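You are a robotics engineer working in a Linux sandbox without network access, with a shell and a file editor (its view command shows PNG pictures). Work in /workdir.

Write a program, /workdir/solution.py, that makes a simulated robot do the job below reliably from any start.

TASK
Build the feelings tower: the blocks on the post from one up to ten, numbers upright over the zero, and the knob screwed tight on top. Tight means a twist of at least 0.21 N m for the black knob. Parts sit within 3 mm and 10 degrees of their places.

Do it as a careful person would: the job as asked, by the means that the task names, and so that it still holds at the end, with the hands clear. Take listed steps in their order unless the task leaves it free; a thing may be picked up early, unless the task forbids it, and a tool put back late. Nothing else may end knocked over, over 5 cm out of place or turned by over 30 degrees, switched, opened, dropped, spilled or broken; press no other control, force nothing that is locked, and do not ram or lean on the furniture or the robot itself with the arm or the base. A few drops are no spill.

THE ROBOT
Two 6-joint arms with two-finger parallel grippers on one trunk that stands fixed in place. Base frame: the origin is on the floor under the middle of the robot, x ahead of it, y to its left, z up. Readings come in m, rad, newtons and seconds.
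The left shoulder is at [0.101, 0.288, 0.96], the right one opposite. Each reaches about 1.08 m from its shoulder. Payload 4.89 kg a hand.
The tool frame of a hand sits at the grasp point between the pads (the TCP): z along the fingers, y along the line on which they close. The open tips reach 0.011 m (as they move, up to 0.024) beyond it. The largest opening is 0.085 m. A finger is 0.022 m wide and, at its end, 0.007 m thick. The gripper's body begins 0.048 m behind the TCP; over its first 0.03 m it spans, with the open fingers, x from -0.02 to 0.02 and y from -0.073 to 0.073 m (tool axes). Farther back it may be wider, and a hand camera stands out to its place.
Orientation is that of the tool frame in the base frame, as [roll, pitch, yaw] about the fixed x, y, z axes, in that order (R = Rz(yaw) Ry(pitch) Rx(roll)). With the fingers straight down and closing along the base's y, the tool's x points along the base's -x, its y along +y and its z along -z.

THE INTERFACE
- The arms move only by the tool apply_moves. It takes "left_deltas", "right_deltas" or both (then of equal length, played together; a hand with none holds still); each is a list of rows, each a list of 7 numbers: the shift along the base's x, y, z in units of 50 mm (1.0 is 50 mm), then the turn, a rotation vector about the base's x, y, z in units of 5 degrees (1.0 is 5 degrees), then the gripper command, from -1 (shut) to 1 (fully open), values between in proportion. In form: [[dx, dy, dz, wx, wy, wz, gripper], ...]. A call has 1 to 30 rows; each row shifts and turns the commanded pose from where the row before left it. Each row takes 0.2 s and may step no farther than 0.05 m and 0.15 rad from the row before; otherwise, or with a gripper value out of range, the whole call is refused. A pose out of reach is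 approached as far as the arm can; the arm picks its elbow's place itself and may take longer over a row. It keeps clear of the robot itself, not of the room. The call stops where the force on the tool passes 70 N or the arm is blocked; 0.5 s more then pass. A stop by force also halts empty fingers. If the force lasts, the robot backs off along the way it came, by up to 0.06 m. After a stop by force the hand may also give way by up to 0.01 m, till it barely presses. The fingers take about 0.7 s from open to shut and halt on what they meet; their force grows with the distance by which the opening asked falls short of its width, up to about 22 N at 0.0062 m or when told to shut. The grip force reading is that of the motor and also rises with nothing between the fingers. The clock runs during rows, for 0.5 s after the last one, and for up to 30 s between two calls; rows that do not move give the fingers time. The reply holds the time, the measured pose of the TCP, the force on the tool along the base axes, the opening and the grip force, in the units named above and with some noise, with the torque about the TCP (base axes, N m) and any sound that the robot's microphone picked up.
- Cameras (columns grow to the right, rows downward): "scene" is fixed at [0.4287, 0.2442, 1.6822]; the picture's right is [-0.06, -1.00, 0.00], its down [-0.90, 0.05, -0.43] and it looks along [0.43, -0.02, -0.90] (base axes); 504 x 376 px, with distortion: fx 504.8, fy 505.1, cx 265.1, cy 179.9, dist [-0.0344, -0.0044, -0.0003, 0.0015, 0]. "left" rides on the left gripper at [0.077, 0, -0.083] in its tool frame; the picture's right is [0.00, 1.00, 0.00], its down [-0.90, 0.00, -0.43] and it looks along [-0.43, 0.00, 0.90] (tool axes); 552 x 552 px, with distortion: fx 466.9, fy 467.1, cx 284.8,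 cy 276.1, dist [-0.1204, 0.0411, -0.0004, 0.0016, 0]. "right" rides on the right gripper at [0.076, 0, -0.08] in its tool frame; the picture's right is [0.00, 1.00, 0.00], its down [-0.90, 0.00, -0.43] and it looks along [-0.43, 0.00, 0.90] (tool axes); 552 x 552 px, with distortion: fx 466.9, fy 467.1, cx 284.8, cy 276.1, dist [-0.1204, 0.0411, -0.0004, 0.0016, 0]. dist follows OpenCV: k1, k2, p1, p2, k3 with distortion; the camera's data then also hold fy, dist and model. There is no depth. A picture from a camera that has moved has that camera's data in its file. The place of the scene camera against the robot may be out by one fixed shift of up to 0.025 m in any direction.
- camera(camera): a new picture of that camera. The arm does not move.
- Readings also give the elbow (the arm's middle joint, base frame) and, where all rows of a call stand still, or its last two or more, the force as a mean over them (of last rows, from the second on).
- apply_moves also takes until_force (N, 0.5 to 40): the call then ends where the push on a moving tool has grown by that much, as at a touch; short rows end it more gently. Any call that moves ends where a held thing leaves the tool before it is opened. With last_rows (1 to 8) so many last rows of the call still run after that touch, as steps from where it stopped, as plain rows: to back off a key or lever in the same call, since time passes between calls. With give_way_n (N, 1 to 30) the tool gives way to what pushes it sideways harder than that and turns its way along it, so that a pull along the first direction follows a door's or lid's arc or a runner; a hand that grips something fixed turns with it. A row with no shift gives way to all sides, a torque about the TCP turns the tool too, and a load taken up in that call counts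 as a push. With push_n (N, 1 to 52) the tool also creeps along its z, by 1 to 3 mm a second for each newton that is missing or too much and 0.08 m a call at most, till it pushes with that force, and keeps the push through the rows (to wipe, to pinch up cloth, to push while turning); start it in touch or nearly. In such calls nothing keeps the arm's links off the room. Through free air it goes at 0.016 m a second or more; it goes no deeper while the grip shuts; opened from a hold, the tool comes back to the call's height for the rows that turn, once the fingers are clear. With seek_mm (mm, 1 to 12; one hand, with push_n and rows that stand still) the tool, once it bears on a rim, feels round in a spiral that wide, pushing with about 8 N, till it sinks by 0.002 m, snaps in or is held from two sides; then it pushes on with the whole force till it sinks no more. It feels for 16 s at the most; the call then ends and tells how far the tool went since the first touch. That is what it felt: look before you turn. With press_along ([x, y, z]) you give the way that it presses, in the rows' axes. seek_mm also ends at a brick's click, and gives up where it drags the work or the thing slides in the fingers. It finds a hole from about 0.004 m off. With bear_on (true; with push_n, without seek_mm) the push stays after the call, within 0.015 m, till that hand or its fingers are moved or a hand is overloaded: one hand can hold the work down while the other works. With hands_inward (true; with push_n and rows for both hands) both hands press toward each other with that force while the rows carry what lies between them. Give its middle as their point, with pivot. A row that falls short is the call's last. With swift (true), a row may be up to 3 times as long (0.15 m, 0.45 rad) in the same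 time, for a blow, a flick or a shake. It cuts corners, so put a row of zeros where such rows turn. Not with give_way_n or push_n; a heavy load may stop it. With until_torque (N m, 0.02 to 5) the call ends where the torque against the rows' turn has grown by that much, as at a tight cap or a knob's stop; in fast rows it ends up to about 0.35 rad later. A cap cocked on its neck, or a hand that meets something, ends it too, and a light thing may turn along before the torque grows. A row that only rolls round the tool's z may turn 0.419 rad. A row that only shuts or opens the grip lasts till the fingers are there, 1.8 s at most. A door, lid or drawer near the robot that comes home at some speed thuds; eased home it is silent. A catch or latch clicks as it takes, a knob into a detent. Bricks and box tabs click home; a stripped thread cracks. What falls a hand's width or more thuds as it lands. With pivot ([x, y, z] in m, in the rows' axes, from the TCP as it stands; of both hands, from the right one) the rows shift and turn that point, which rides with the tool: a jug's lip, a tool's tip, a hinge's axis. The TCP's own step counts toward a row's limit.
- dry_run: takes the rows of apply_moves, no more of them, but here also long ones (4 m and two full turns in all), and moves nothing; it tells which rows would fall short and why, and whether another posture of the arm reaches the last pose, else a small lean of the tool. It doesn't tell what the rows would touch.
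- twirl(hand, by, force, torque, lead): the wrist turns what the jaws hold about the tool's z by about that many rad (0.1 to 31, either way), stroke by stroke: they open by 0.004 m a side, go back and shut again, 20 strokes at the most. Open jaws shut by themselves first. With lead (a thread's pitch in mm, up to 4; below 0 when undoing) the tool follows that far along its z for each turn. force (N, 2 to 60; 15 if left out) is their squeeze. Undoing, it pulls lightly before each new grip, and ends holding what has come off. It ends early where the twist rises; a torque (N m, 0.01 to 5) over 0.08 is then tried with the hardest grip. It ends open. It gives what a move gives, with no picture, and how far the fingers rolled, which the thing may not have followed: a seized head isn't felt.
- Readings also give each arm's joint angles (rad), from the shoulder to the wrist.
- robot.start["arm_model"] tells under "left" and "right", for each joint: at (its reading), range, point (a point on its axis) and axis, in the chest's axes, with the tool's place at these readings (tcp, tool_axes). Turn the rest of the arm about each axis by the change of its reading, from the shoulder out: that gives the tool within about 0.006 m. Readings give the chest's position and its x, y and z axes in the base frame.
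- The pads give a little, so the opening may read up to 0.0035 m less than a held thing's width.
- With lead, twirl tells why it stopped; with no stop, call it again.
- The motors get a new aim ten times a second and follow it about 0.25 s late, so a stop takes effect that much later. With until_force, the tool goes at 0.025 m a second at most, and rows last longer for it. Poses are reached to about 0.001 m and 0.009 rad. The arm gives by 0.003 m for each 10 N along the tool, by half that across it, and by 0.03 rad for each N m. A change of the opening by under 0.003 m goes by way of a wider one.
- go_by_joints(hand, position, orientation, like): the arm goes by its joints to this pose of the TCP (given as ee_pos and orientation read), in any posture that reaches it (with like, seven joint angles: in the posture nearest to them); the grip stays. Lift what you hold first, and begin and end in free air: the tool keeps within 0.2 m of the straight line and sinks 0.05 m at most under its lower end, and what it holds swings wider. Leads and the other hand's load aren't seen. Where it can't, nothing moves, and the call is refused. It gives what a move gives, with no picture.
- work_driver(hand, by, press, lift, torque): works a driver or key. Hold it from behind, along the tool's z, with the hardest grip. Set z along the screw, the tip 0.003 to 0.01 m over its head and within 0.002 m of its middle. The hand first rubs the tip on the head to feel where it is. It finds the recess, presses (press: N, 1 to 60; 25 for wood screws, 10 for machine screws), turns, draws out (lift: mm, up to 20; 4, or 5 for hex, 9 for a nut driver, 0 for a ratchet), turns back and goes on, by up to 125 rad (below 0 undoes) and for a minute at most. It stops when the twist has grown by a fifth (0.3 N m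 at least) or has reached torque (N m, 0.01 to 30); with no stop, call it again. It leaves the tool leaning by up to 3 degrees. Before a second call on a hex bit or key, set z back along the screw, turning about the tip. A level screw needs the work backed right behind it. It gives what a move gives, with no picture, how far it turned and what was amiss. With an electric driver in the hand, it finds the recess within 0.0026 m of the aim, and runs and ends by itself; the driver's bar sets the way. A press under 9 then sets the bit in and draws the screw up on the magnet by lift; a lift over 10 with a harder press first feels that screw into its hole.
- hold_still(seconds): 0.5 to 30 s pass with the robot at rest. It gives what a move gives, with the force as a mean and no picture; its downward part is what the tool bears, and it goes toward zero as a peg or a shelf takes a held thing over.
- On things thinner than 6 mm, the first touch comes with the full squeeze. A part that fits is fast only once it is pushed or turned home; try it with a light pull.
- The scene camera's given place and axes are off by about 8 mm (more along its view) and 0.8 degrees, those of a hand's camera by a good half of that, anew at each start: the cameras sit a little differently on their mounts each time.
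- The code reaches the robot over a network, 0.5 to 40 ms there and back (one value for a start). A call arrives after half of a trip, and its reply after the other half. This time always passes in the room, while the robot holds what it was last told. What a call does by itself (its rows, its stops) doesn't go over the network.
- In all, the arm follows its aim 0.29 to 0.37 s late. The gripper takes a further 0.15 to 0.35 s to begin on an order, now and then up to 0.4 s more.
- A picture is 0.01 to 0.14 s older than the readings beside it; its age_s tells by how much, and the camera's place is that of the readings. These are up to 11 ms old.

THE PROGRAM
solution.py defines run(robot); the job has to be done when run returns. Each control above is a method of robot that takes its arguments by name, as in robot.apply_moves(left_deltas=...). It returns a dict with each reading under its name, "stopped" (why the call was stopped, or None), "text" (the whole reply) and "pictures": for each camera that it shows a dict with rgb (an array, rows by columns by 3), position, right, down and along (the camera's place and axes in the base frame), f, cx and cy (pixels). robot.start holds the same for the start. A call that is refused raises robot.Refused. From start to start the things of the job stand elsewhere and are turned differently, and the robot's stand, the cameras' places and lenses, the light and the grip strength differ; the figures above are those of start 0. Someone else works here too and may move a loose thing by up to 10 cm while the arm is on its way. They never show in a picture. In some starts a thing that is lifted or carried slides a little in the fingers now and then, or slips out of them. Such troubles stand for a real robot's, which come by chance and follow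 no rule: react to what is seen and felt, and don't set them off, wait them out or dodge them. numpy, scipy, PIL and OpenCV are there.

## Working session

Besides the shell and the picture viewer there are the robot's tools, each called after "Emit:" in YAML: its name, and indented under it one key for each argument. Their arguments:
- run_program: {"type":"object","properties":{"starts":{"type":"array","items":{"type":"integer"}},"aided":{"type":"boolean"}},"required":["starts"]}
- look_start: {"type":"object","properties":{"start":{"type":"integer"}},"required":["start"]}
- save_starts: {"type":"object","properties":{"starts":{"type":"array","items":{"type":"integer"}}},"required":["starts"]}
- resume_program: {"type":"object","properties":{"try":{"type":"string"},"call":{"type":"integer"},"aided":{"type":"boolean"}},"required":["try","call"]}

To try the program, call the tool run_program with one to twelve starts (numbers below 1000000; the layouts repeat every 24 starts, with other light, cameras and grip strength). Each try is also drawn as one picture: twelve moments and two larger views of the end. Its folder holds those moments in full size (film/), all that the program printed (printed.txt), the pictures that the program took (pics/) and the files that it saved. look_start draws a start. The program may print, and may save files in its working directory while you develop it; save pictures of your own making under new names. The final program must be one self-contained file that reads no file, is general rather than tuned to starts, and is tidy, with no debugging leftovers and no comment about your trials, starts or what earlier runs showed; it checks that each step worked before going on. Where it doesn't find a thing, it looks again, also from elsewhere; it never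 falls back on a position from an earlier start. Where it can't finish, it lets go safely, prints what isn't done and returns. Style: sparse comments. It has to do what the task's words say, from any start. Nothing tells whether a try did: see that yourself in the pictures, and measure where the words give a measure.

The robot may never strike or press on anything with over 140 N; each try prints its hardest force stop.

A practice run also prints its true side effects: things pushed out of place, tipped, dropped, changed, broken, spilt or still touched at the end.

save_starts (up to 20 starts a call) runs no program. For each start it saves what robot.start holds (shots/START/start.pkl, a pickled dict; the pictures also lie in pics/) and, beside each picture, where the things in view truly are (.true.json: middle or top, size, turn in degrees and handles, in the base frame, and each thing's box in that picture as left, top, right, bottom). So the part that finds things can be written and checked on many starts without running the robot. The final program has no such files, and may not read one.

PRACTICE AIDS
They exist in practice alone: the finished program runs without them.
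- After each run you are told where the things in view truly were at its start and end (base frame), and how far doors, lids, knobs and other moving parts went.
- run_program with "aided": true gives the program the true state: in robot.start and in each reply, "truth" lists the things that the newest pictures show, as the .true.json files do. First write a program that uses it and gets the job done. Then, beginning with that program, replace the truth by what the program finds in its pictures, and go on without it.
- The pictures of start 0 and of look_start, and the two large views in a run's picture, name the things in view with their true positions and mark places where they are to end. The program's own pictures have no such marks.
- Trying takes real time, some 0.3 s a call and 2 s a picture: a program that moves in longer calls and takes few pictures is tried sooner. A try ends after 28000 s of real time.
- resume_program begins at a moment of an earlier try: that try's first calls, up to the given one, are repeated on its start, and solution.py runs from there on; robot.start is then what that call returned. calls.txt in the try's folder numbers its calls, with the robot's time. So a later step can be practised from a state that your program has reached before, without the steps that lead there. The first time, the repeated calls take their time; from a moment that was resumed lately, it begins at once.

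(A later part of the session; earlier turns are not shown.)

View /workdir/runs/028_start74/film.png

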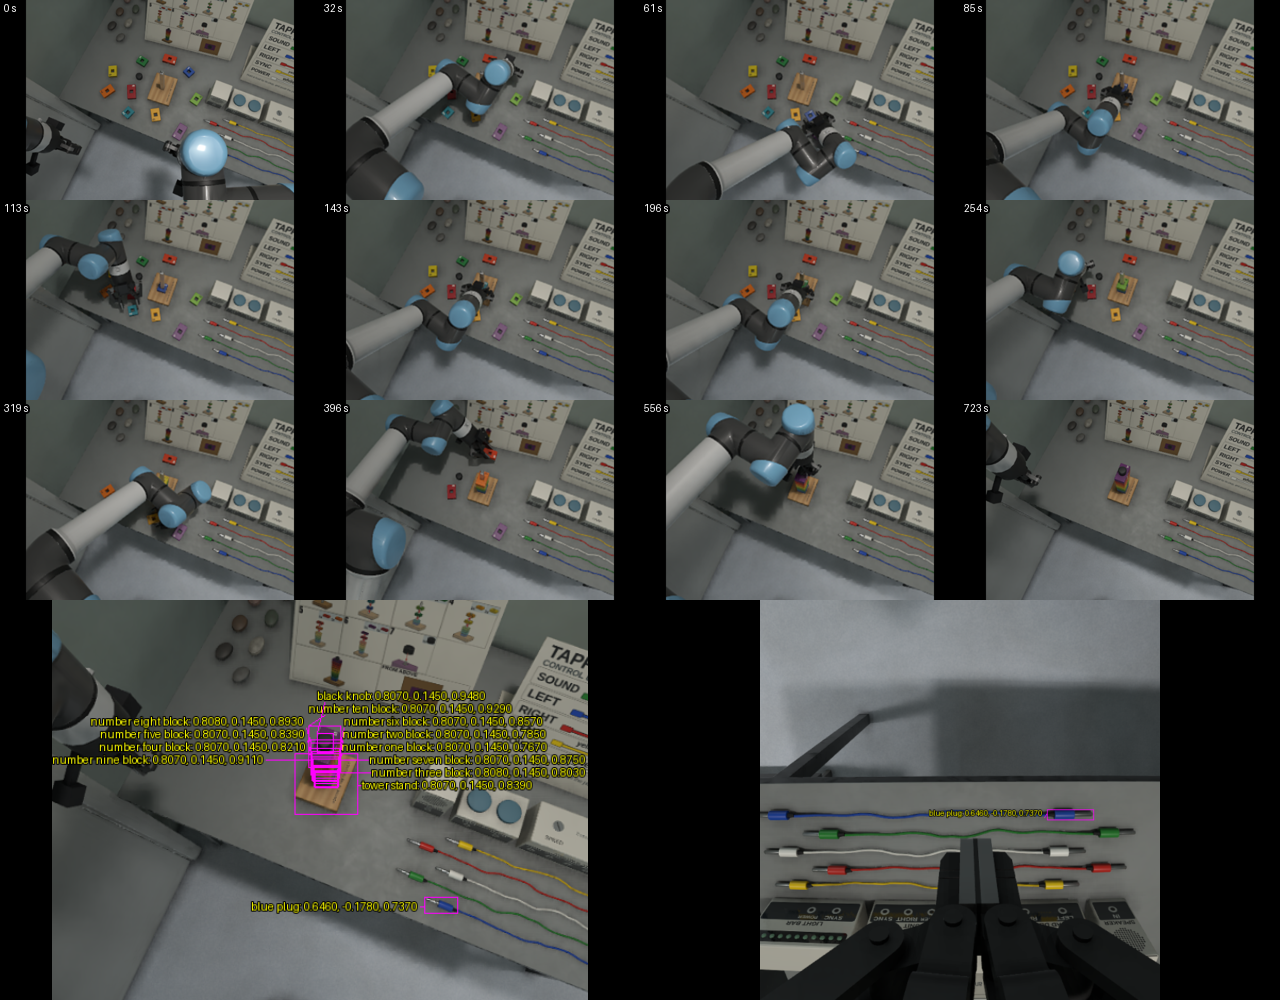

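Emit:
run_program:
  starts: [81,83,86,92,94,124]

```text
start 81: the program ran to its end; ended at 686 s after 311 calls; force stops 0; side effects: none; picture: runs/029_start81/film.png
truly, at the start (base frame, m): tower stand middle [0.808, 0.204, 0.839], turned -174.0 degrees; number one block middle [0.819, 0.039, 0.739], turned 24.0 degrees; number two block middle [0.933, 0.237, 0.739], turned 74.0 degrees; number three block middle [0.891, 0.431, 0.739], turned -80.0 degrees; number four block middle [0.648, 0.168, 0.739], turned -47.0 degrees; number five block middle [0.803, 0.493, 0.739], turned 6.0 degrees; number six block middle [0.901, 0.077, 0.739], turned -8.0 degrees; number seven block middle [0.656, 0.434, 0.739], turned -15.0 degrees; number eight block middle [0.733, 0.08, 0.739], turned -96.0 degrees; number nine block middle [0.79, 0.384, 0.739], turned -18.0 degrees; number ten block middle [0.656, 0.034, 0.739], turned -96.0 degrees; black knob middle [0.916, 0.33, 0.741], turned -31.0 degrees; green plug middle [0.68, -0.052, 0.737], turned 1.0 degrees; blue plug middle [0.646, -0.128, 0.737], turned 1.0 degrees; red plug middle [0.748, -0.052, 0.737], turned 1.0 degrees; white plug middle [0.714, -0.128, 0.737], turned 1.0 degrees
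truly, at the end (base frame, m): tower stand middle [0.808, 0.203, 0.839], turned -174.0 degrees; number one block middle [0.808, 0.203, 0.767], turned -174.0 degrees; number two block middle [0.808, 0.203, 0.785], turned -173.0 degrees; number three block middle [0.808, 0.203, 0.803], turned -174.0 degrees; number four block middle [0.808, 0.203, 0.821], turned -174.0 degrees; number five block middle [0.808, 0.203, 0.839], turned -174.0 degrees; number six block middle [0.808, 0.203, 0.857], turned -174.0 degrees; number seven block middle [0.808, 0.204, 0.875], turned -174.0 degrees; number eight block middle [0.808, 0.203, 0.893], turned -174.0 degrees; number nine block middle [0.808, 0.203, 0.911], turned -174.0 degrees; number ten block middle [0.808, 0.203, 0.929], turned -174.0 degrees; black knob middle [0.808, 0.203, 0.948], turned -58.0 degrees; blue plug middle [0.646, -0.128, 0.737], turned 1.0 degrees
truly, parts that move: door turns from 0 (shut) to 100 (open) degrees: 0 at the start, 0 to 0 on the way, 0 at the end
Trying again: block 10 slipped from the fingers
The tower is built and the knob is tight.

start 83: the program ran to its end; ended at 749 s after 347 calls; force stops 0; side effects: none; picture: runs/029_start83/film.png
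truly, at the start (base frame, m): tower stand middle [0.816, 0.261, 0.839], turned -142.0 degrees; number one block middle [0.836, 0.054, 0.739], turned -55.0 degrees; number two block middle [0.654, 0.253, 0.739], turned 9.0 degrees; number three block middle [0.961, 0.275, 0.739], turned 153.0 degrees; number four block middle [0.957, 0.161, 0.739], turned 74.0 degrees; number five block middle [0.813, 0.546, 0.739], turned -174.0 degrees; number six block middle [0.92, 0.076, 0.739], turned 69.0 degrees; number seven block middle [0.868, 0.397, 0.739], turned -6.0 degrees; number eight block middle [0.645, 0.338, 0.739], turned -19.0 degrees; number nine block middle [0.681, 0.51, 0.739], turned 40.0 degrees; number ten block middle [0.73, 0.112, 0.739], turned 152.0 degrees; black knob middle [0.723, 0.401, 0.741], turned 0.0 degrees; blue plug middle [0.646, -0.128, 0.737], turned 0.0 degrees; green plug middle [0.68, -0.052, 0.737], turned 0.0 degrees; white plug middle [0.714, -0.128, 0.737], turned 0.0 degrees; red plug middle [0.748, -0.052, 0.737], turned 0.0 degrees
truly, at the end (base frame, m): tower stand middle [0.817, 0.259, 0.839], turned -144.0 degrees; number one block middle [0.816, 0.259, 0.767], turned -144.0 degrees; number two block middle [0.817, 0.258, 0.785], turned -144.0 degrees; number three block middle [0.817, 0.259, 0.803], turned -144.0 degrees; number four block middle [0.816, 0.259, 0.821], turned -145.0 degrees; number five block middle [0.816, 0.259, 0.839], turned -144.0 degrees; number six block middle [0.816, 0.259, 0.857], turned -144.0 degrees; number seven block middle [0.816, 0.259, 0.875], turned -144.0 degrees; number eight block middle [0.817, 0.259, 0.893], turned -145.0 degrees; number nine block middle [0.817, 0.259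, 0.911], turned -145.0 degrees; number ten block middle [0.817, 0.259, 0.929], turned -145.0 degrees; black knob middle [0.817, 0.259, 0.948], turned -22.0 degrees; blue plug middle [0.646, -0.128, 0.737], turned 0.0 degrees
truly, parts that move: door turns from 0 (shut) to 100 (open) degrees: 0 at the start, 0 to 0 on the way, 0 at the end
The tower is built and the knob is tight.

start 86: the program ran to its end; ended at 764 s after 356 calls; force stops 0; side effects: none; picture: runs/029_start86/film.png
truly, at the start (base frame, m): tower stand middle [0.788, 0.214, 0.839], turned -75.0 degrees; number one block middle [0.656, 0.107, 0.739], turned -106.0 degrees; number two block middle [0.787, 0.352, 0.739], turned 57.0 degrees; number three block middle [0.714, 0.487, 0.739], turned -47.0 degrees; number four block middle [0.909, 0.243, 0.739], turned 154.0 degrees; number five block middle [0.695, 0.412, 0.739], turned 176.0 degrees; number six block middle [0.749, 0.08, 0.739], turned 65.0 degrees; number seven block middle [0.912, 0.353, 0.739], turned -104.0 degrees; number eight block middle [0.922, 0.157, 0.739], turned 49.0 degrees; number nine block middle [0.854, 0.064, 0.739], turned -1.0 degrees; number ten block middle [0.657, 0.227, 0.739], turned -31.0 degrees; black knob middle [0.653, 0.315, 0.741], turned -121.0 degrees; door lever middle [0.439, 0.666, 1.021], turned to -0.0 degrees (shut 0.0, open 40.0); green plug middle [0.68, -0.052, 0.737], turned 0.0 degrees; blue plug middle [0.646, -0.128, 0.737], turned 0.0 degrees; white plug middle [0.714, -0.128, 0.737], turned 0.0 degrees
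truly, at the end (base frame, m): tower stand middle [0.788, 0.214, 0.839], turned -75.0 degrees; number one block middle [0.787, 0.214, 0.767], turned -75.0 degrees; number two block middle [0.787, 0.214, 0.785], turned -75.0 degrees; number three block middle [0.787, 0.214, 0.803], turned -75.0 degrees; number four block middle [0.788, 0.215, 0.821], turned -75.0 degrees; number five block middle [0.787, 0.214, 0.839], turned -75.0 degrees; number six block middle [0.787, 0.215, 0.857], turned -75.0 degrees; number seven block middle [0.788, 0.214, 0.875], turned -76.0 degrees; number eight block middle [0.787, 0.214, 0.893], turned -75.0 degrees; number nine block middle [0.787, 0.214, 0.911], turned -76.0 degrees; number ten block middle [0.787, 0.214, 0.929], turned -75.0 degrees; black knob middle [0.788, 0.214, 0.948], turned -147.0 degrees; blue plug middle [0.646, -0.128, 0.737], turned 0.0 degrees
truly, parts that move: door lever turns from 0 (shut) to 40 (open) degrees: -0 at the start, -0 to -0 on the way, -0 at the end
Trying again: block 5 slipped from the fingers
Trying again: block 6 slipped from the fingers
Trying again: block 9 slipped from the fingers
Trying again: block 9 slipped from the fingers
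The tower is built and the knob is tight.

start 92: the program ran to its end; ended at 788 s after 393 calls; force stops 0; side effects: none; picture: runs/029_start92/film.png
truly, at the start (base frame, m): tower stand middle [0.805, 0.16, 0.839], turned -90.0 degrees; number one block middle [0.905, 0.273, 0.739], turned -177.0 degrees; number two block middle [0.733, 0.473, 0.739], turned 86.0 degrees; number three block middle [0.715, 0.316, 0.739], turned 167.0 degrees; number four block middle [0.909, 0.2, 0.739], turned -77.0 degrees; number five block middle [0.683, 0.206, 0.739], turned -115.0 degrees; number six block middle [0.789, 0.318, 0.739], turned 61.0 degrees; number seven block middle [0.706, 0.388, 0.739], turned -151.0 degrees; number eight block middle [0.688, 0.104, 0.739], turned -111.0 degrees; number nine block middle [0.882, 0.37, 0.739], turned 180.0 degrees; number ten block middle [0.715, 0.019, 0.739], turned 6.0 degrees; black knob middle [0.897, 0.449, 0.741], turned -77.0 degrees; green plug middle [0.68, -0.102, 0.737], turned 0.0 degrees; blue plug middle [0.646, -0.178, 0.737], turned 0.0 degrees; red plug middle [0.748, -0.102, 0.737], turned 0.0 degrees; white plug middle [0.714, -0.178, 0.737], turned 0.0 degrees
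truly, at the end (base frame, m): tower stand middle [0.806, 0.159, 0.839], turned -90.0 degrees; number one block middle [0.806, 0.159, 0.767], turned -90.0 degrees; number two block middle [0.806, 0.16, 0.785], turned -91.0 degrees; number three block middle [0.807, 0.16, 0.803], turned -90.0 degrees; number four block middle [0.807, 0.159, 0.821], turned -90.0 degrees; number five block middle [0.807, 0.16, 0.839], turned -90.0 degrees; number six block middle [0.806, 0.16, 0.857], turned -90.0 degrees; number seven block middle [0.806, 0.159, 0.875], turned -90.0 degrees; number eight block middle [0.806, 0.159, 0.893], turned -90.0 degrees; number nine block middle [0.806, 0.159, 0.911], turned -90.0 degrees; number ten block middle [0.806, 0.159, 0.929], turned -90.0 degrees; black knob middle [0.806, 0.159, 0.948], turned 1.0 degrees; blue plug middle [0.646, -0.178, 0.737], turned 0.0 degrees
truly, parts that move: door turns from 0 (shut) to 100 (open) degrees: 0 at the start, 0 to 0 on the way, 0 at the end
Trying again: block 7 slipped from the fingers
The tower is built and the knob is tight.

start 94: the program ran to its end; ended at 652 s after 296 calls; force stops 0; side effects: none; picture: runs/029_start94/film.png
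truly, at the start (base frame, m): tower stand middle [0.809, 0.235, 0.839], turned -101.0 degrees; number one block middle [0.851, 0.045, 0.739], turned -18.0 degrees; number two block middle [0.738, 0.504, 0.739], turned -95.0 degrees; number three block middle [0.659, 0.263, 0.739], turned 74.0 degrees; number four block middle [0.667, 0.188, 0.739], turned -65.0 degrees; number five block middle [0.703, 0.084, 0.739], turned 11.0 degrees; number six block middle [0.936, 0.246, 0.739], turned 46.0 degrees; number seven block middle [0.832, 0.524, 0.739], turned -158.0 degrees; number eight block middle [0.917, 0.15, 0.739], turned -69.0 degrees; number nine block middle [0.96, 0.34, 0.739], turned 165.0 degrees; number ten block middle [0.705, 0.361, 0.739], turned -33.0 degrees; black knob middle [0.864, 0.412, 0.741], turned -97.0 degrees; door lever middle [0.439, 0.666, 1.021], turned to -0.0 degrees (shut 0.0, open 40.0); blue plug middle [0.646, -0.128, 0.737], turned 0.0 degrees; green plug middle [0.68, -0.052, 0.737], turned 0.0 degrees; white plug middle [0.714, -0.128, 0.737], turned 0.0 degrees
truly, at the end (base frame, m): tower stand middle [0.81, 0.235, 0.839], turned -101.0 degrees; number one block middle [0.809, 0.235, 0.767], turned -101.0 degrees; number two block middle [0.809, 0.235, 0.785], turned -101.0 degrees; number three block middle [0.81, 0.235, 0.803], turned -101.0 degrees; number four block middle [0.81, 0.235, 0.821], turned -101.0 degrees; number five block middle [0.81, 0.235, 0.839], turned -100.0 degrees; number six block middle [0.809, 0.235, 0.857], turned -100.0 degrees; number seven block middle [0.81, 0.235, 0.875], turned -100.0 degrees; number eight block middle [0.81, 0.235, 0.893], turned -100.0 degrees; number nine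 block middle [0.809, 0.235, 0.911], turned -101.0 degrees; number ten block middle [0.81, 0.235, 0.929], turned -101.0 degrees; black knob middle [0.81, 0.235, 0.948], turned -132.0 degrees; door lever middle [0.439, 0.666, 1.021], turned to -0.0 degrees (shut 0.0, open 40.0); blue plug middle [0.646, -0.128, 0.737], turned 0.0 degrees
truly, parts that move: door lever turns from 0 (shut) to 40 (open) degrees: -0 at the start, -0 to -0 on the way, -0 at the end; door turns from 0 (shut) to 100 (open) degrees: 0 at the start, 0 to 0 on the way, 0 at the end
The tower is built and the knob is tight.

start 124: the program ran to its end; ended at 984 s after 363 calls; force stops 0; side effects: none; picture: runs/029_start124/film.png
truly, at the start (base frame, m): tower stand middle [0.793, 0.202, 0.839], turned -94.0 degrees; number one block middle [0.941, -0.02, 0.739], turned 15.0 degrees; number two block middle [0.723, 0.438, 0.739], turned 158.0 degrees; number three block middle [0.905, 0.308, 0.739], turned 104.0 degrees; number four block middle [0.666, 0.176, 0.739], turned -137.0 degrees; number five block middle [0.875, 0.498, 0.739], turned -72.0 degrees; number six block middle [0.9, 0.125, 0.739], turned 177.0 degrees; number seven block middle [0.725, 0.344, 0.739], turned -121.0 degrees; number eight block middle [0.804, 0.065, 0.739], turned 95.0 degrees; number nine block middle [0.826, 0.338, 0.739], turned -76.0 degrees; number ten block middle [0.658, 0.063, 0.739], turned -114.0 degrees; black knob middle [0.901, 0.205, 0.741], turned 136.0 degrees; door lever middle [0.439, 0.666, 1.021], turned to -0.0 degrees (shut 0.0, open 40.0); green plug middle [0.68, -0.052, 0.737], turned 0.0 degrees; blue plug middle [0.646, -0.128, 0.737],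 turned 0.0 degrees; white plug middle [0.714, -0.128, 0.737], turned 0.0 degrees
truly, at the end (base frame, m): tower stand middle [0.793, 0.202, 0.839], turned -94.0 degrees; number one block middle [0.793, 0.202, 0.767], turned -94.0 degrees; number two block middle [0.793, 0.202, 0.785], turned -94.0 degrees; number three block middle [0.793, 0.202, 0.803], turned -94.0 degrees; number four block middle [0.793, 0.202, 0.821], turned -95.0 degrees; number five block middle [0.793, 0.202, 0.839], turned -95.0 degrees; number six block middle [0.793, 0.202, 0.857], turned -94.0 degrees; number seven block middle [0.793, 0.202, 0.875], turned -94.0 degrees; number eight block middle [0.793, 0.202, 0.893], turned -94.0 degrees; number nine block middle [0.793, 0.202, 0.911], turned -94.0 degrees; number ten block middle [0.793, 0.202, 0.929], turned -94.0 degrees; black knob middle [0.793, 0.202, 0.948], turned 152.0 degrees; door lever middle [0.439, 0.666, 1.021], turned to -0.0 degrees (shut 0.0, open 40.0); blue plug middle [0.646, -0.128, 0.737], turned 0.0 degrees
truly, parts that move: door lever turns from 0 (shut) to 40 (open) degrees: -0 at the start, -0 to -0 on the way, -0 at the end; door turns from 0 (shut) to 100 (open) degrees: 0 at the start, 0 to 0 on the way, 0 at the end
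Trying again: block 1 lies otherwise than thought
The tower is built and the knob is tight.
```

```bash
cd /workdir && ls runs/029_start86 && grep -n -i "twirl" runs/029_start86/calls.txt | cut -c1-400; tail -5 runs/029_start86/calls.txt | cut -c1-300; cat runs/029_start86/printed.txt; cat src/*.py | cmp - solution.py && echo same
```

```text
calls.txt
film
film.png
pics
printed.txt
solution.py
338:338 589.0 s twirl
343:343 643.3 s twirl
345:345 688.5 s twirl
347:347 732.8 s twirl
349:349 749.3 s twirl
352 754.7 s apply_moves
353 755.9 s apply_moves
354 757.0 s apply_moves
355 762.0 s apply_moves
356 764.1 s apply_moves
Trying again: block 5 slipped from the fingers
Trying again: block 6 slipped from the fingers
Trying again: block 9 slipped from the fingers
Trying again: block 9 slipped from the fingers
The tower is built and the knob is tight.
same
```

```bash
cd /workdir && cat src/d_hand.py && sed -n 1,330p src/e_job.py
```

```text
# ---------------------------------------------------------------- moving

class Hand:
    """One arm of the robot. Every move starts from the measured pose, so errors do not add up."""

    def __init__(self, robot, name):
        self.robot, self.name = robot, name
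        self.arm = Arm(robot.start, name)
        self.reply = robot.start
        self.opening = WIDEST
        self.hold = None
        self.leant = False

    def read(self, key):
        return np.array(self.reply[f"{self.name}_{key}"])

    @property
    def pose(self):
        return self.arm.pose_of(self.read("ee_pos"), Rotation.from_euler("xyz", self.read("orientation")).as_matrix())

    @property
    def width(self):
        return float(self.read("grip_width"))

    def balls(self):
        centres, radii, _ = self.arm.balls(self.pose[None], hand_balls(self.width))
        return centres[0, radii > 0.01], radii[radii > 0.01]

    def fingers(self):
        pose, axes = self.pose, tool_axes(self.pose)
        return [Box(pose[:3] + axes @ [0, side * (self.width / 2 + 0.016), tip_reach(self.width) - 0.048],
                    axes, (0.03, 0.032, 0.1)) for side in (-1, 1)]

    def fingertips(self):
        pose, axes = self.pose, tool_axes(self.pose)
        return [Box(pose[:3] + axes @ [0, side * (self.width / 2 + 0.004), tip_reach(self.width)], axes, [0.008] * 3)
                for side in (-1, 1)]

    def row(self, start=None, end=None):
        grip = np.clip(2 * self.opening / WIDEST - 1, -1, 1)
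        if start is None:
            return [0.0] * 6 + [float(grip)]
        twist = turn_of(tool_axes(end) @ tool_axes(start).T)
        return np.r_[(end - start)[:3] / 0.05, twist / (5 * DEG), grip].tolist()

    def play(self, rows, **options):
        """Runs the rows; tells whether they ran to their end."""
        for done in range(0, len(rows), 30):
            self.reply = self.robot.apply_moves(**{f"{self.name}_deltas": rows[done:done + 30]}, **options)
            self.leant |= "leant on" in self.reply["text"]
            if self.hold and self.width < self.hold.width - 0.008:
                raise Slipped(self.hold.part)
            if self.reply["stopped"]:
                return False
        return True

    def move(self, *corners, step=0.04, **options):
        rows, here, self.leant = [], self.pose, False
        for corner in corners:
            change = corner - here
            count = int(max(np.linalg.norm(change[:3]) / step, np.abs(change[3:]).sum() / 0.135)) + 1
            path = here + np.linspace(0, 1, count + 1)[:, None] * change
            rows += [self.row(*pair) for pair in zip(path, path[1:])] + [self.row()]
            here = corner
        return self.play(rows, **options)

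    def back_off(self, corners):
        """Goes back to the corner of the path that the hand passed last."""
        off = [np.linalg.norm((between(*leg, 0.01) - self.pose) * METRIC, axis=1).min()
               for leg in zip(corners, corners[1:])]
        self.move(corners[np.argmin(off)])

    def feel(self, goal, force):
        """Moves slowly till the goal or a touch; tells whether it touched."""
        return not self.move(goal, step=0.01, until_force=force)

    def settle(self, goal, tolerance=0.0006):
        for _ in range(3):
            if np.linalg.norm((goal - self.pose) * [1, 1, 0.5, 0.04, 0.04, 0.04]) > tolerance:
                self.move(goal)

    def grip(self, opening):
        self.opening = opening
        self.play([self.row()])

    def force(self):
        self.play([self.row()] * 3)
        return self.read("mean force")

    def twirl(self, angle, torque):
        """Turns the knob on its thread; tells whether the twist rose to the torque."""
        lead = float(1000 * THREAD_LEAD * np.sign(angle))
        self.reply = self.robot.twirl(hand=self.name, by=angle, force=15, torque=torque, lead=lead)
        self.opening = self.width
        return "torque asked for" in (self.reply["stopped"] or "")


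# ---------------------------------------------------------------- the job

BLOCKS = range(1, 11)
LEFT_REST, RIGHT_REST = np.array([(0.62, 0.35, 1.1, 0, 0, 0), (0.48, -0.33, 1.1, 0, 0, 0)])
SURVEY = np.array([(0.70, 0.35, 1.08, 0, 0, 0), (0.80, 0.34, 1.03, 90, 0, 0), (0.80, 0.03, 1.03, 90, 0, 0),
                   (0.74, 0.00, 1.07, 0, 0, 0), (0.68, 0.17, 1.00, 0, 25, 0),
                   (0.80, 0.20, 1.03, -90, 10, 0)]) * [1, 1, 1, DEG, DEG, DEG]
STARTING_TORQUE, TIGHT_TORQUE, UNHELD_TORQUE = 0.15, 0.34, 0.24


class Job:
    """The left hand does the work and the looking; the right one helps out."""

    def __init__(self, robot):
        self.robot = robot
        self.hand, self.helper = Hand(robot, "left"), Hand(robot, "right")
        self.scene = Scene()
        self.mount, self.gain = np.zeros(6), np.ones(3)
        self.tracks = {}
        self.unmoved = set()
        self.doubted = set()
        self.pictures = {}
        self.last_seen = {}
        self.latest = None
        self.strokes = []
        self.knob_fell = False
        self.tight = False

    def planner(self, without=None, hand=None):
        hand, other = (self.helper, self.hand) if hand is self.helper else (self.hand, self.helper)
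        return Planner(self.scene, hand.arm, without, other.balls())

    def travel(self, goal, opening=None, hand=None):
        """Takes a hand to the goal by a free path, feeling its way where that is narrow."""
        hand, guard = hand or self.hand, {}
        if opening is not None and self.planner(hand=hand).room(hand.pose, opening) > 0:
            hand.opening = opening
        for attempt in range(3):
            planner, start = self.planner(hand=hand), hand.pose
            width = hand.hold.width if hand.hold else hand.opening
            path = planner.route(start, goal, width, hand.hold)
            if path is None:
                raise Retry("there is no free path")
            poses = np.vstack([between(*leg, 0.012)[1:] for leg in zip([start, *path], path)])
            if attempt or planner.room(poses, width, hand.hold).min() < 0.004:
                guard = {"until_force": 10}
            if not hand.move(*path, step=0.03 if hand.hold else 0.04, **guard) or hand.leant:
                hand.arm.swell += 0.005 * hand.leant
                hand.back_off([start, *path])
            elif np.linalg.norm(hand.pose[:3] - goal[:3]) < 0.01:
                break
        else:
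            raise Retry("the hand did not get there")
        if opening not in (None, hand.opening):
            hand.grip(opening)

    # ------------------------------------------------------------ looking

    def snap(self):
        hand = self.hand
        data = self.robot.camera(camera=hand.name)["pictures"][hand.name]
        held = [hand.hold.placed(hand.pose)] if hand.hold else []
        self.latest = Picture(data, self.mount, self.gain, hand.fingers() + held)
        return self.latest

    def look(self):
        """Takes a picture and notes which of the parts are no longer where they were."""
        picture = self.snap()
        for part in filter(None, (*self.scene.loose.values(), self.scene.stand)):
            sighting = Sighting(part, picture, 4, self.scene.things())
            if sighting.in_view > 0.7 and sighting.expected > 20 and len(sighting.points) < 0.25 * sighting.expected:
                self.doubted.add(part.name)
        for name in self.doubted - {"knob", "stand"}:
            self.detect(name, [picture])
        return picture

    def known(self, name):
        return self.scene.stand if name == "stand" else self.scene.loose.get(name)

    def note(self, part, pictures):
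        """Takes a part's new place into the scene."""
        if part.name == "stand":
            self.scene.stand = part
        else:
            self.scene.loose[part.name] = part
        self.last_seen[part.name] = part.centre
        self.pictures[part.name] = list(pictures)
        self.doubted.discard(part.name)
        self.unmoved.discard(part.name)

    def others(self, name):
        """What may hide the part."""
        things = self.scene.things(name != "stand" or name not in self.doubted)
        return [box for box in things if box is not self.known(name)]

    def fitted(self, parts, pictures, freedom=ON_TABLE, reaches=(8, 4, 2)):
        """Fits each of the guesses to the pictures: (share, how much of it they show, part), the best first."""
        found = []
        for part in parts if freedom is FREE else filter(self.scene.has_place_for, parts):
            share, sightings = fit(part, pictures, freedom, reaches, self.others(part.name))
            views = sum(sighting.in_view for sighting in sightings)
            if views > 0.55 and self.scene.has_place_for(part):
                found.append((share, views, part))
        return sorted(found, key=lambda result: -result[0] - 0.05 * min(result[1], 3))

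    def candidates(self, name, picture):
        """Poses in which the picture may show the part: on any side, on the table or on the stand's base."""
        scene = self.scene
        parts = guesses(name, picture, scene.table, any_side=True)
        if name != "stand":
            parts += [part for part in guesses(name, picture, scene.table + BASE_TOP, any_side=True)
                      if scene.stand.distance(part.centre) < part.rise() + 0.001]
        return parts

    def detect(self, name, pictures):
        """Looks for the part lying flat on the table in these pictures and notes it; tells whether it was found."""
        parts = [part for picture in pictures for part in guesses(name, picture, self.scene.table)]
        for share, views, part in self.fitted(parts, pictures):
            if share > 0.58 and views > 1.3 if name == "knob" else share > 0.66:
                self.note(part, pictures)
                return True
        return False

    def survey(self):
        """Looks the table over, calibrates the hand's camera on the parts and finds the room."""
        scene, pictures = self.scene, []
        self.helper.move(RIGHT_REST)
        for shift in ([0, 0, 0], [-0.06, 0, 0.07]):
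            for pose in shifted(SURVEY, shift):
                self.hand.move(pose, pose)
                pictures.append(self.snap())
            self.gain = white_gain([picture.raw for picture in pictures])
            for picture in pictures:
                picture.balance(self.gain)
            tracks = list(filter(None, (track_of(name, pictures, scene.table) for name in (*BLOCKS, "stand"))))
            if len(tracks) >= 4:
                break
        else:
            raise GiveUp("too few of the tower's parts are in sight")
        scene.table = calibrate(self.mount, scene.table, tracks)
        scene.wall, scene.sheet = find_wall(pictures, scene.table), find_sheet(pictures, scene.table)
        scene.speaker = find_speaker(pictures, scene.table)
        for part, _ in tracks:
            self.note(part, pictures)
        for reach in (3, 2):
            for part, kept in tracks:
                sightings = [Sighting(part, picture, reach, scene.things()) for picture in pictures]
                kept[:] = [s for s in sightings if s.in_view > 0.3 and s.hits(part) > 0.5 * s.expected]
            scene.table = calibrate(self.mount, scene.table, tracks)
        self.tracks = {part.name: (part.at(part.centre), sightings) for part, sightings in tracks}
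        self.unmoved = set(self.tracks) - {"stand"}
        for name in ("stand", *BLOCKS, "knob"):
            if not self.known(name) and not self.detect(name, pictures):
                self.doubted.add(name)

    def recalibrate(self, name, picture):
        """Adds a close view of a block that still lies as in the survey to the calibration."""
        scene, (surveyed, sightings) = self.scene, self.tracks[name]
        part = surveyed.at(surveyed.centre)
        share, close = fit(part, [picture], reaches=(6, 3, 2), others=self.others(name))
        if share > 0.7 and part.offset(surveyed) < 0.0015:
            sightings.extend(close)
            rise = calibrate(self.mount, scene.table, list(self.tracks.values())) - scene.table
            scene.table += rise
            for part in (*scene.loose.values(), scene.stand):
                part.centre[2] += rise

    def view(self, points, weights, pictures):
        """Moves to a view of the points other than those of the pictures and looks; None if there is none."""
        hand = self.hand
        opening = hand.hold.width if hand.hold else WIDEST
        pose = self.planner().view(hand.pose, points, weights, opening, hand.hold, [seen.eye for seen in pictures])
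        if pose is None:
            return None
        self.travel(pose, None if hand.hold else WIDEST)
        return self.look()

    def view_part(self, part, pictures):
        return self.view(part.to_base(part.shape), np.ones(len(part.shape)), pictures)

    def search(self, name):
        """Looks from view to view, outward from where the part was last seen, till it is found."""
        scene, pictures, misses = self.scene, [], []
        scene.loose.pop(name, None)
        cells = scene.grid((0.6, 1.1), -0.15, 0.005, 0.025)
        cells = cells[(scene.sheet.distance(cells) > 0.01) & (scene.speaker.distance(cells) > 0.01)]
        cells = np.vstack([cells, *(part.to_base(CORNERS * part.half) for part in scene.perches(name))])
        weights = np.exp(-np.linalg.norm(cells - self.last_seen.get(name, cells.mean(0)), axis=1) / 0.08)
        for attempt in range(16):
            picture = self.view(cells, weights, pictures) if attempt else self.look()
            if picture is None:
                continue
            pictures.append(picture)
            weights[picture.shows(cells, scene.things(), 30)] *= 0.2
            parts = self.candidates(name, picture) + scene.perches(name)
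            for share, _, part in self.fitted(parts, [picture])[:2]:
                if share > 0.25 and sum(np.linalg.norm(part.centre - miss) < 0.02 for miss in misses) < 2:
                    if self.examine(part, picture):
                        return
                    misses.append(part.centre)
        raise GiveUp(f"{Part(name)} is nowhere to be seen")

    def examine(self, guess, picture):
        """Looks at what may be the part from more sides and notes it in whatever pose it has, if it is."""
        name, table, pictures = guess.name, self.scene.table, [picture]
        sure, enough = (0.72, 0.55) if name == "knob" else (0.85, 0.66)
        found = []
        for _ in range(2):
            pictures += filter(None, [self.view_part(guess, pictures)])
            parts = [guess.at(guess.centre), *self.candidates(name, pictures[-1])]
            found = [(share, part) for share, views, part in self.fitted(parts, pictures) if views > 1.3]
            if found and found[0][0] > sure:
                break
        else:
            if name != "stand":
                parts = [guess.at(guess.centre), *tumbled(guess, pictures, table)]
                results = self.fitted(parts, pictures, FREE, (16, 8, 4, 2))
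                found += [(share - 0.08, part) for share, views, part in results if views > 1.3]
        share, part = max(found, key=first, default=(0.0, None))
        if share > enough:
            self.note(part, pictures)
        return share > enough

    def locate(self, name):
        """The part as it lies, with the side that carries its print made sure of."""
        if name in self.doubted:
            self.search(name)
        for _ in range(4):
            part, pictures = self.known(name), self.pictures[name]
            if name == "knob" or not pictures or read_print(part, pictures, self.scene.things()) > 0.45:
                break
            picture = self.view_part(part, pictures)
            if picture and not self.confirm(name, picture):
                raise Retry(f"{part} is not where it was")
        return self.known(name)

    def confirm(self, name, picture):
        """Measures the part anew near its known place; tells whether it was there."""
        if name in self.unmoved:
            self.recalibrate(name, picture)
        old, others = self.known(name), self.others(name)
        earlier, freedom = ([], ON_TABLE) if old.lies_flat() else (self.pictures[name][-3:], FREE)
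        for reaches in ((6, 3, 2), (16, 8, 4, 2)):
            part = old.at(old.centre)
            fit(part, [*earlier, picture], freedom, reaches, others)
            sighting = Sighting(part, picture, 2, others)
            if sighting.in_view > 0.3 and sighting.hits(part) > (0.4 if name == "knob" else 0.6) * sighting.expected:
                self.note(part, (self.pictures[name][-6:] if part.offset(old) < 0.002 else earlier) + [picture])
                return True
        self.doubted.add(name)
        return False

    def inspect(self):
        """Measures how the held part sits in the fingers; tells whether it was made out there."""
        hand = self.hand
        picture = self.look()
        pose, blockers, picture.blockers = hand.pose, picture.blockers, []
        axes, expected = tool_axes(pose), hand.hold.placed(pose)
        if expected.is_block:
            freedom = np.c_[FREE[:, :3], np.r_[0, 0, 0, axes[:, 1]]]
        else:
            # One picture hardly tells how far off the round knob is, but it can only have slid downward.
            freedom = np.c_[FREE[:, 2], np.r_[axes[:, 1], 0, 0, 0]]
        enough = 0.62 if expected.is_block else 0.4
        tries = [(0, (14, 7, 3, 3)), (0, (40, 20, 10, 5, 3)), (0.4, (30, 15, 7, 3)), (-0.4, (30, 15, 7, 3))]
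        share, best = 0.0, expected
        for pitch, reaches in tries[:4 if expected.is_block else 2]:
            for picture.glare in (0.55, 0.0) * int(share < enough):
                part = expected.at(expected.centre, turn(pitch * axes[:, 1]) @ expected.axes)
                share, best = max((share, best), (fit(part, [picture], freedom, reaches)[0], part), key=first)
        seen = share > enough - 0.2
        if seen and best.is_block:
            turned = best.at(best.centre)
            best = turned if read_print(turned, [picture]) > 0.6 else best
        if seen:
            hand.hold = Hold(best, pose[:3], axes)
        picture.blockers = blockers[:-1] + [hand.hold.placed(pose)]
        return seen

    def seated(self, name):
        """Whether a look shows the block at its place in the tower, the right way round."""
        picture, seat, part = self.look(), self.scene.seat(name), self.scene.seat(name)
        share, sightings = fit(part, [picture], FREE[:, [2, 5]], (8, 4, 3))
        if share < 0.4 or sightings[0].in_view < 0.4 or abs(part.centre[2] - seat.centre[2]) > 0.003:
            return False
        return read_print(part, [picture], [self.scene.post()]) < 0.6 or part.offset(seat) < 0.01

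    # ------------------------------------------------------------ handling

    def approach(self, name, pose, opening):
        """Brings the open fingers over the grasp and looks closely; returns the corrected grasp."""
        hand, part = self.hand, self.known(name)
        before = part.at(part.centre)
        self.travel(raised(pose, LOOK_HEIGHT), opening)
        picture = self.look()
        if self.known(name) is part and not self.confirm(name, picture):
            self.detect(name, [picture])
        if name in self.doubted:
            raise Retry(f"{part} is not where it was")
        part = self.locate(name)
        turned = turn_of(part.axes @ before.axes.T) if part.is_block else np.cross(before.axes[:, 2], part.axes[:, 2])
        pose = hand.arm.pose_of(part.centre + turn(turned) @ (pose[:3] - before.centre), turn(turned) @ tool_axes(pose))
        if (np.linalg.norm(part.centre - before.centre) > 0.004 or np.linalg.norm(turned) > 6 * DEG
                or self.planner(name).column_room(pose[None], opening) < -0.0005):
            raise Retry(f"{part} lies otherwise than thought")
        if np.linalg.norm(hand.pose[:3] - pose[:3]) > 1.2 * LOOK_HEIGHT:
            self.travel(raised(pose, LOOK_HEIGHT), opening)
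        return pose

    def descend(self, name, pose):
        """Lowers the open fingers round the part, or comes up again from what is in their way."""
        hand, scene, part = self.hand, self.scene, self.known(name)
        stopped = (hand.feel(raised(pose, 0.035), 8) or hand.leant
                   or hand.feel(pose, 6) and hand.pose[2] > pose[2] + 0.004)
        if hand.leant:
            hand.arm.swell += 0.005
        elif not stopped:
            return hand.settle(pose, 0.0012)
        tips = hand.fingertips()
        hand.move(raised(pose, LOOK_HEIGHT))
        doubted, self.doubted = self.doubted | {name}, self.doubted | set(scene.loose)
        self.look()
        self.doubted &= doubted
        if name not in self.doubted and np.linalg.norm(self.known(name).centre - part.centre) < 0.003:
            scene.unseen += tips
        raise Retry(f"the hand met something on its way down to {part}")

    def pick(self, part):
```

```bash
cd /workdir && sed -n 331,900p src/e_job.py
```

```text
        """Takes the part in a grasp that leads to the tower, or brings it nearer to one."""
        hand, scene, name = self.hand, self.scene, part.name
        grasp = self.planner(name).best_grasp(part)
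        if grasp is None:
            return self.coax(part)
        width, opening = grasp[1].width, grasp[1].opening
        pose = self.approach(name, grasp[0], opening)
        self.descend(name, pose)
        hand.grip(0.0)
        if not -0.005 < hand.width - width < 0.004:
            hand.grip(opening)
            hand.move(raised(pose, LOOK_HEIGHT))
            self.doubted.add(name)
            raise Retry(f"the fingers did not close on {part}")
        scene.unseen.clear()
        self.strokes.clear()
        hand.hold = Hold(scene.loose.pop(name), hand.pose[:3], tool_axes(hand.pose))
        if scene.post().distance(part.centre) < 0.006:
            clear = raised(pose, scene.table + STUD_TOP + 0.025 - part.centre[2])
            lifted = not hand.feel(clear, 8)
        else:
            lifted = hand.move(raised(pose, LOOK_HEIGHT), step=0.03)
        if not lifted or not self.inspect() and part.is_block:
            hand.feel(pose, 4)
            self.note(self.let_go(lambda here: raised(here, LOOK_HEIGHT)), [])
            self.doubted.add(name)
            raise Retry(f"{part} did not come up in the fingers")

    def coax(self, part):
        """Shifts a part out of a corner with the shut fingers of either hand."""
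        self.doubted.add(part.name)
        self.travel(LEFT_REST, 0.0)
        options = []
        for shift, hand, on_top in itertools.product(self.planner(part.name).shifts(part)[:3],
                                                     (self.hand, self.helper), (False, True)):
            merit, start, end = self.planner(part.name, hand).stroke(part, shift, on_top)
            options.append((merit / (1 + self.strokes.count((hand, on_top))), hand, start, end, on_top))
            if options[-1][0] > 0.015:
                break
        merit, hand, start, end, on_top = max(options, key=first, default=[0] * 5)
        if merit <= 0:
            self.scene.unseen.clear()
            raise Retry(f"there is no way to get at {part}")
        self.strokes.append((hand, on_top))
        self.travel(raised(start, 0.025), 0.0, hand)
        hand.settle(raised(start, 0.025))
        hand.feel(raised(start, -0.005 * on_top), 3)
        if hand.pose[2] < start[2] + 0.008 and not hand.leant:
            pressing = {"push_n": 4, "press_along": [0, 0, -1]} if on_top else {"until_force": 10}
            for pose in between(hand.pose, hand.pose + end - start, 0.025)[1:]:
                if not hand.move(pose, step=0.005, **pressing) or hand.pose[2] < start[2] - 0.004:
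                    break
            self.last_seen[part.name] = part.centre + (end - start)[:3]
        hand.move(raised(hand.pose, 0.025))
        self.scene.loose.pop(part.name)
        self.rest_helper()
        self.travel(LEFT_REST)

    def let_go(self, then):
        """Opens the fingers and takes them away; returns the part as it was left."""
        hand = self.hand
        hold, hand.hold = hand.hold, None
        part = hold.placed(hand.pose)
        self.last_seen[part.name] = part.centre
        hand.grip(hold.opening)
        hand.move(then(hand.pose))
        return part

    def lay_down(self):
        """Lays the held part on the table, turned a step nearer to what the tower needs."""
        hand = self.hand
        for _ in range(3):
            plan = self.planner().laying([hand.hold], self.last_seen[hand.hold.part.name])
            if plan is None:
                raise GiveUp(f"there is no place to lay {hand.hold.part} down")
            pose = plan[1]
            self.travel(raised(pose, 0.03))
            hand.feel(raised(pose, -0.001), 4)
            if hand.pose[2] < pose[2] + 0.008:
                break
            hand.move(raised(pose, LOOK_HEIGHT))
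            self.inspect()
        part = self.let_go(lambda here: raised(here, LOOK_HEIGHT))
        lowest = np.abs(part.axes[2]).argmax()
        up = part.axes[:, lowest] * np.sign(part.axes[2, lowest])
        part.axes = turn(np.cross(up, UP)) @ part.axes
        part.centre[2] = self.scene.table + part.rise()
        self.note(part, [])

    def line_up(self, further=0.0):
        """Brings the held part over the post, or that much further on; returns the pose that seats it, or None."""
        hand = self.hand
        poses = self.planner().mounting(hand.hold)
        if poses is None:
            return None
        self.travel(stood_back(poses[1]))
        self.inspect()
        if not self.confirm("stand", self.latest):
            raise Retry("the stand is not where it was")
        for _ in range(3):
            poses = self.planner().mounting(hand.hold)
            if poses is None:
                return None
            if np.linalg.norm(hand.pose[:3] - poses[1][:3]) < 0.004:
                goal, hover = shifted(np.array(poses), further * heading(poses[0][3]))
                hand.settle(hover)
                return goal
            hand.move(poses[1], step=0.03)
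            self.inspect()
        return None

    def thread(self, name):
        """Carries the held block down the post to its seat and lets it go there."""
        hand, scene = self.hand, self.scene
        for further in (0, 0, 0.0027, -0.0027, 0.0054, -0.0054):
            goal = self.line_up(further)
            if goal is None:
                return self.lay_down()
            over = hand.pose
            on_post = max(goal[2], over[2] - 0.034)
            hand.feel(np.r_[goal[:2], on_post - 0.001, goal[3:]], 7)
            if hand.pose[2] < on_post + 0.008:
                break
            hand.move(over)
        else:
            return self.lay_down()
        for attempt in range(6):
            if hand.pose[2] < goal[2] + 0.002:
                break
            if attempt:
                self.inspect()
                gap = hand.hold.placed(hand.pose).centre[2] - scene.seat(name).centre[2]
                goal[2] = hand.pose[2] - gap
                if gap < 0.002:
                    break
            goal[:2] = hand.pose[:2] + np.clip(0.0004 * hand.force()[:2], -0.002, 0.002)
            hand.feel(raised(goal, -0.001), 8 + 2 * attempt)
        self.let_go(withdrawn)
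        if not self.seated(name):
            self.doubted.add(name)
            raise Retry(f"block {name} is not seen at its seat")
        scene.stacked = name

    def find_stud(self, goal):
        """Feels round the goal till the held knob sinks onto the stud; tells whether it did."""
        hand = self.hand

        def touch(shift):
            pose = shifted(goal, shift)
            hand.settle(raised(pose, 0.016))
            hand.feel(pose, 3)
            return hand.pose[2]

        rim = min(touch(side * 0.007 * tool_axes(goal)[:, 1]) for side in (-1, 1))
        if abs(rim - KNOB_HEIGHT / 2 - goal[2]) < 0.005:
            if any(touch(0.001 * np.sqrt(k) * heading(2.4 * k)) < rim - 0.0016 for k in range(25)):
                return True
            if self.knob_fell:
                # A fallen knob that sinks nowhere has its hole on top.
                hand.hold.part.axes = hand.hold.part.axes @ np.diag([1.0, -1, -1])
        hand.move(raised(goal, 0.025))
        return False

    def knob_grasp(self):
        """The pose that grasps the knob at its place."""
        centre = self.scene.seat("knob").centre
        return np.r_[centre + 0.02 * UP, self.hand.arm.bearing(centre), 0, 0]

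    def screw(self):
        """Sets the held knob on the stud and turns it tight while the right hand holds the stand."""
        hand = self.hand
        goal = self.line_up()
        if goal is None or not self.find_stud(goal):
            return self.lay_down()
        hand.hold = None
        self.last_seen["knob"] = self.scene.seat("knob").centre
        self.doubted.add("knob")
        tight = False
        if not hand.twirl(3 * np.pi, STARTING_TORQUE) and hand.width > KNOB_RADIUS:
            torque = TIGHT_TORQUE if self.hold_stand() else UNHELD_TORQUE
            for _ in range(7):
                if not tight and hand.width > KNOB_RADIUS:
                    hand.feel(self.knob_grasp(), 6)
                    tight = hand.twirl(3 * np.pi, torque)
        self.tight = tight and abs(self.knob_gap()) < 0.003
        if not self.tight:
            self.unscrew()
            raise Retry("the knob did not go home")

    def knob_gap(self):
        """Feels how far the knob's top stands above its place; far below zero if there is no knob on the stud."""
        hand, top = self.hand, self.knob_grasp()
        top[2:4] = self.scene.table + STUD_TOP + KNOB_HEIGHT / 2 + tip_reach(0), hand.pose[3]
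        hand.move(raised(top, 0.02))
        hand.grip(0.0)
        hand.feel(raised(top, -0.007), 3)
        gap = hand.pose[2] - top[2]
        hand.move(raised(top, 0.02))
        return gap

    def unscrew(self):
        """Takes the knob off the stud again, if it is on it."""
        hand, seat, grasp = self.hand, self.scene.seat("knob"), self.knob_grasp()
        hold = Hold(seat, grasp[:3], tool_axes(grasp))
        for _ in range(6):
            gap = self.knob_gap()
            if gap < -0.005:
                break
            hand.grip(hold.opening)
            hand.feel(raised(grasp, gap), 6)
            hand.twirl(-4 * np.pi, 2 * TIGHT_TORQUE)
            if abs(hand.width - hold.width) < 0.004:
                hand.hold, hand.opening = hold, 0.0
                self.doubted.discard("knob")
                hand.feel(raised(hand.pose, 0.025), 6)
                return
        self.knob_fell = True

    def hold_stand(self):
        """Presses the stand's base down with the right hand's fingertips; tells whether that can be done."""
        helper, stand = self.helper, self.scene.stand
        spots = stand.to_base(np.array([(x, y, stand.half[2]) for x in (-0.046, -0.023, 0, 0.023, 0.046)
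                                        for y in (-0.033, 0, 0.033)]))
        poses = np.array([(*spot - aimed(azimuth, tilt) @ [0.011, 0, tip_reach(0)], azimuth, tilt, 0)
                          for spot in spots for tilt in np.array([35, 42, 50]) * DEG
                          for azimuth in helper.arm.bearing(spot) + np.arange(-40, 41, 10) * DEG])
        rooms = self.planner(hand=helper).column_room(raised(poses, 0.015), 0.0, 0.02) - 0.005 * poses[:, 4]
        for pose in poses[np.argsort(-rooms)[:min(3, (rooms > -0.005).sum())]]:
            with contextlib.suppress(Retry):
                self.travel(raised(pose, 0.02), 0.0, helper)
                if helper.feel(raised(pose, -0.004), 4) and helper.pose[2] < pose[2] + 0.006:
                    return helper.play([helper.row()] * 8, push_n=20, press_along=[0, 0, -1], bear_on=True)
                helper.move(raised(pose, 0.02))
        return False

    def rest_helper(self):
        helper = self.helper
        if np.linalg.norm(helper.pose[:3] - RIGHT_REST[:3]) > 0.05:
            if helper.read("force")[2] > 8:
                helper.move(raised(helper.pose, 0.025))
            self.travel(RIGHT_REST, 0.0, helper)

    def recover(self, name):
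        """Frees the fingers after the part has slipped out of them."""
        hand = self.hand
        near_post = self.scene.post().distance(hand.hold.placed(hand.pose).centre) < 0.02
        self.let_go(withdrawn if near_post else lambda here: raised(here, 0.02))
        self.doubted.add(name)
        self.knob_fell |= name == "knob"

    def done(self, name):
        return self.tight if name == "knob" else self.scene.stacked >= name

    def step(self, name):
        """Takes one part as far toward its place in the tower as one grasp can."""
        scene = self.scene
        self.rest_helper()
        if "stand" in self.doubted or not scene.stacked:
            self.locate("stand")
        if not self.hand.hold:
            part = self.locate(name)
            if part.is_block and part.offset(scene.seat(name)) < 0.005:
                scene.stacked = scene.loose.pop(name).name
                return
            if part.is_block or scene.post().distance(part.centre) > 0.006:
                self.pick(part)
            else:
                self.doubted.add(scene.loose.pop(name).name)
                self.travel(raised(self.knob_grasp(), 0.04))
                self.unscrew()
        if self.hand.hold and name == "knob":
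            self.screw()
        elif self.hand.hold:
            self.thread(name)

    def add(self, name):
        """Puts one part into the tower, planning anew whenever something goes amiss."""
        setbacks = 0
        for _ in range(24):
            try:
                self.step(name)
            except Slipped:
                print(f"Trying again: {Part(name)} slipped from the fingers")
                self.recover(name)
            except Retry as reason:
                print(f"Trying again: {reason}")
                setbacks += 1
                if setbacks % 3 == 0 and not self.hand.hold:
                    self.doubted.add(name)
            if self.done(name):
                return
        raise GiveUp(f"{Part(name)} could not be put on")

    def clear_off(self):
        """Lays down what is still held and takes both hands away from the work."""
        if self.scene.wall is None:
            return
        for step in (lambda: self.hand.hold and self.lay_down(), self.rest_helper, lambda: self.travel(LEFT_REST)):
            with contextlib.suppress(GiveUp, Retry, Slipped, self.robot.Refused):
                step()


def run(robot):
    job = Job(robot)
    try:
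        job.survey()
        for name in (*BLOCKS, "knob"):
            job.add(name)
    except (GiveUp, robot.Refused) as reason:
        print(f"Stopped: {reason}.")
    finally:
        job.clear_off()
    left = [str(Part(name)) for name in (*BLOCKS, "knob") if not job.done(name)]
    print(f"Not in place: {', '.join(left)}." if left else "The tower is built and the knob is tight.")
```

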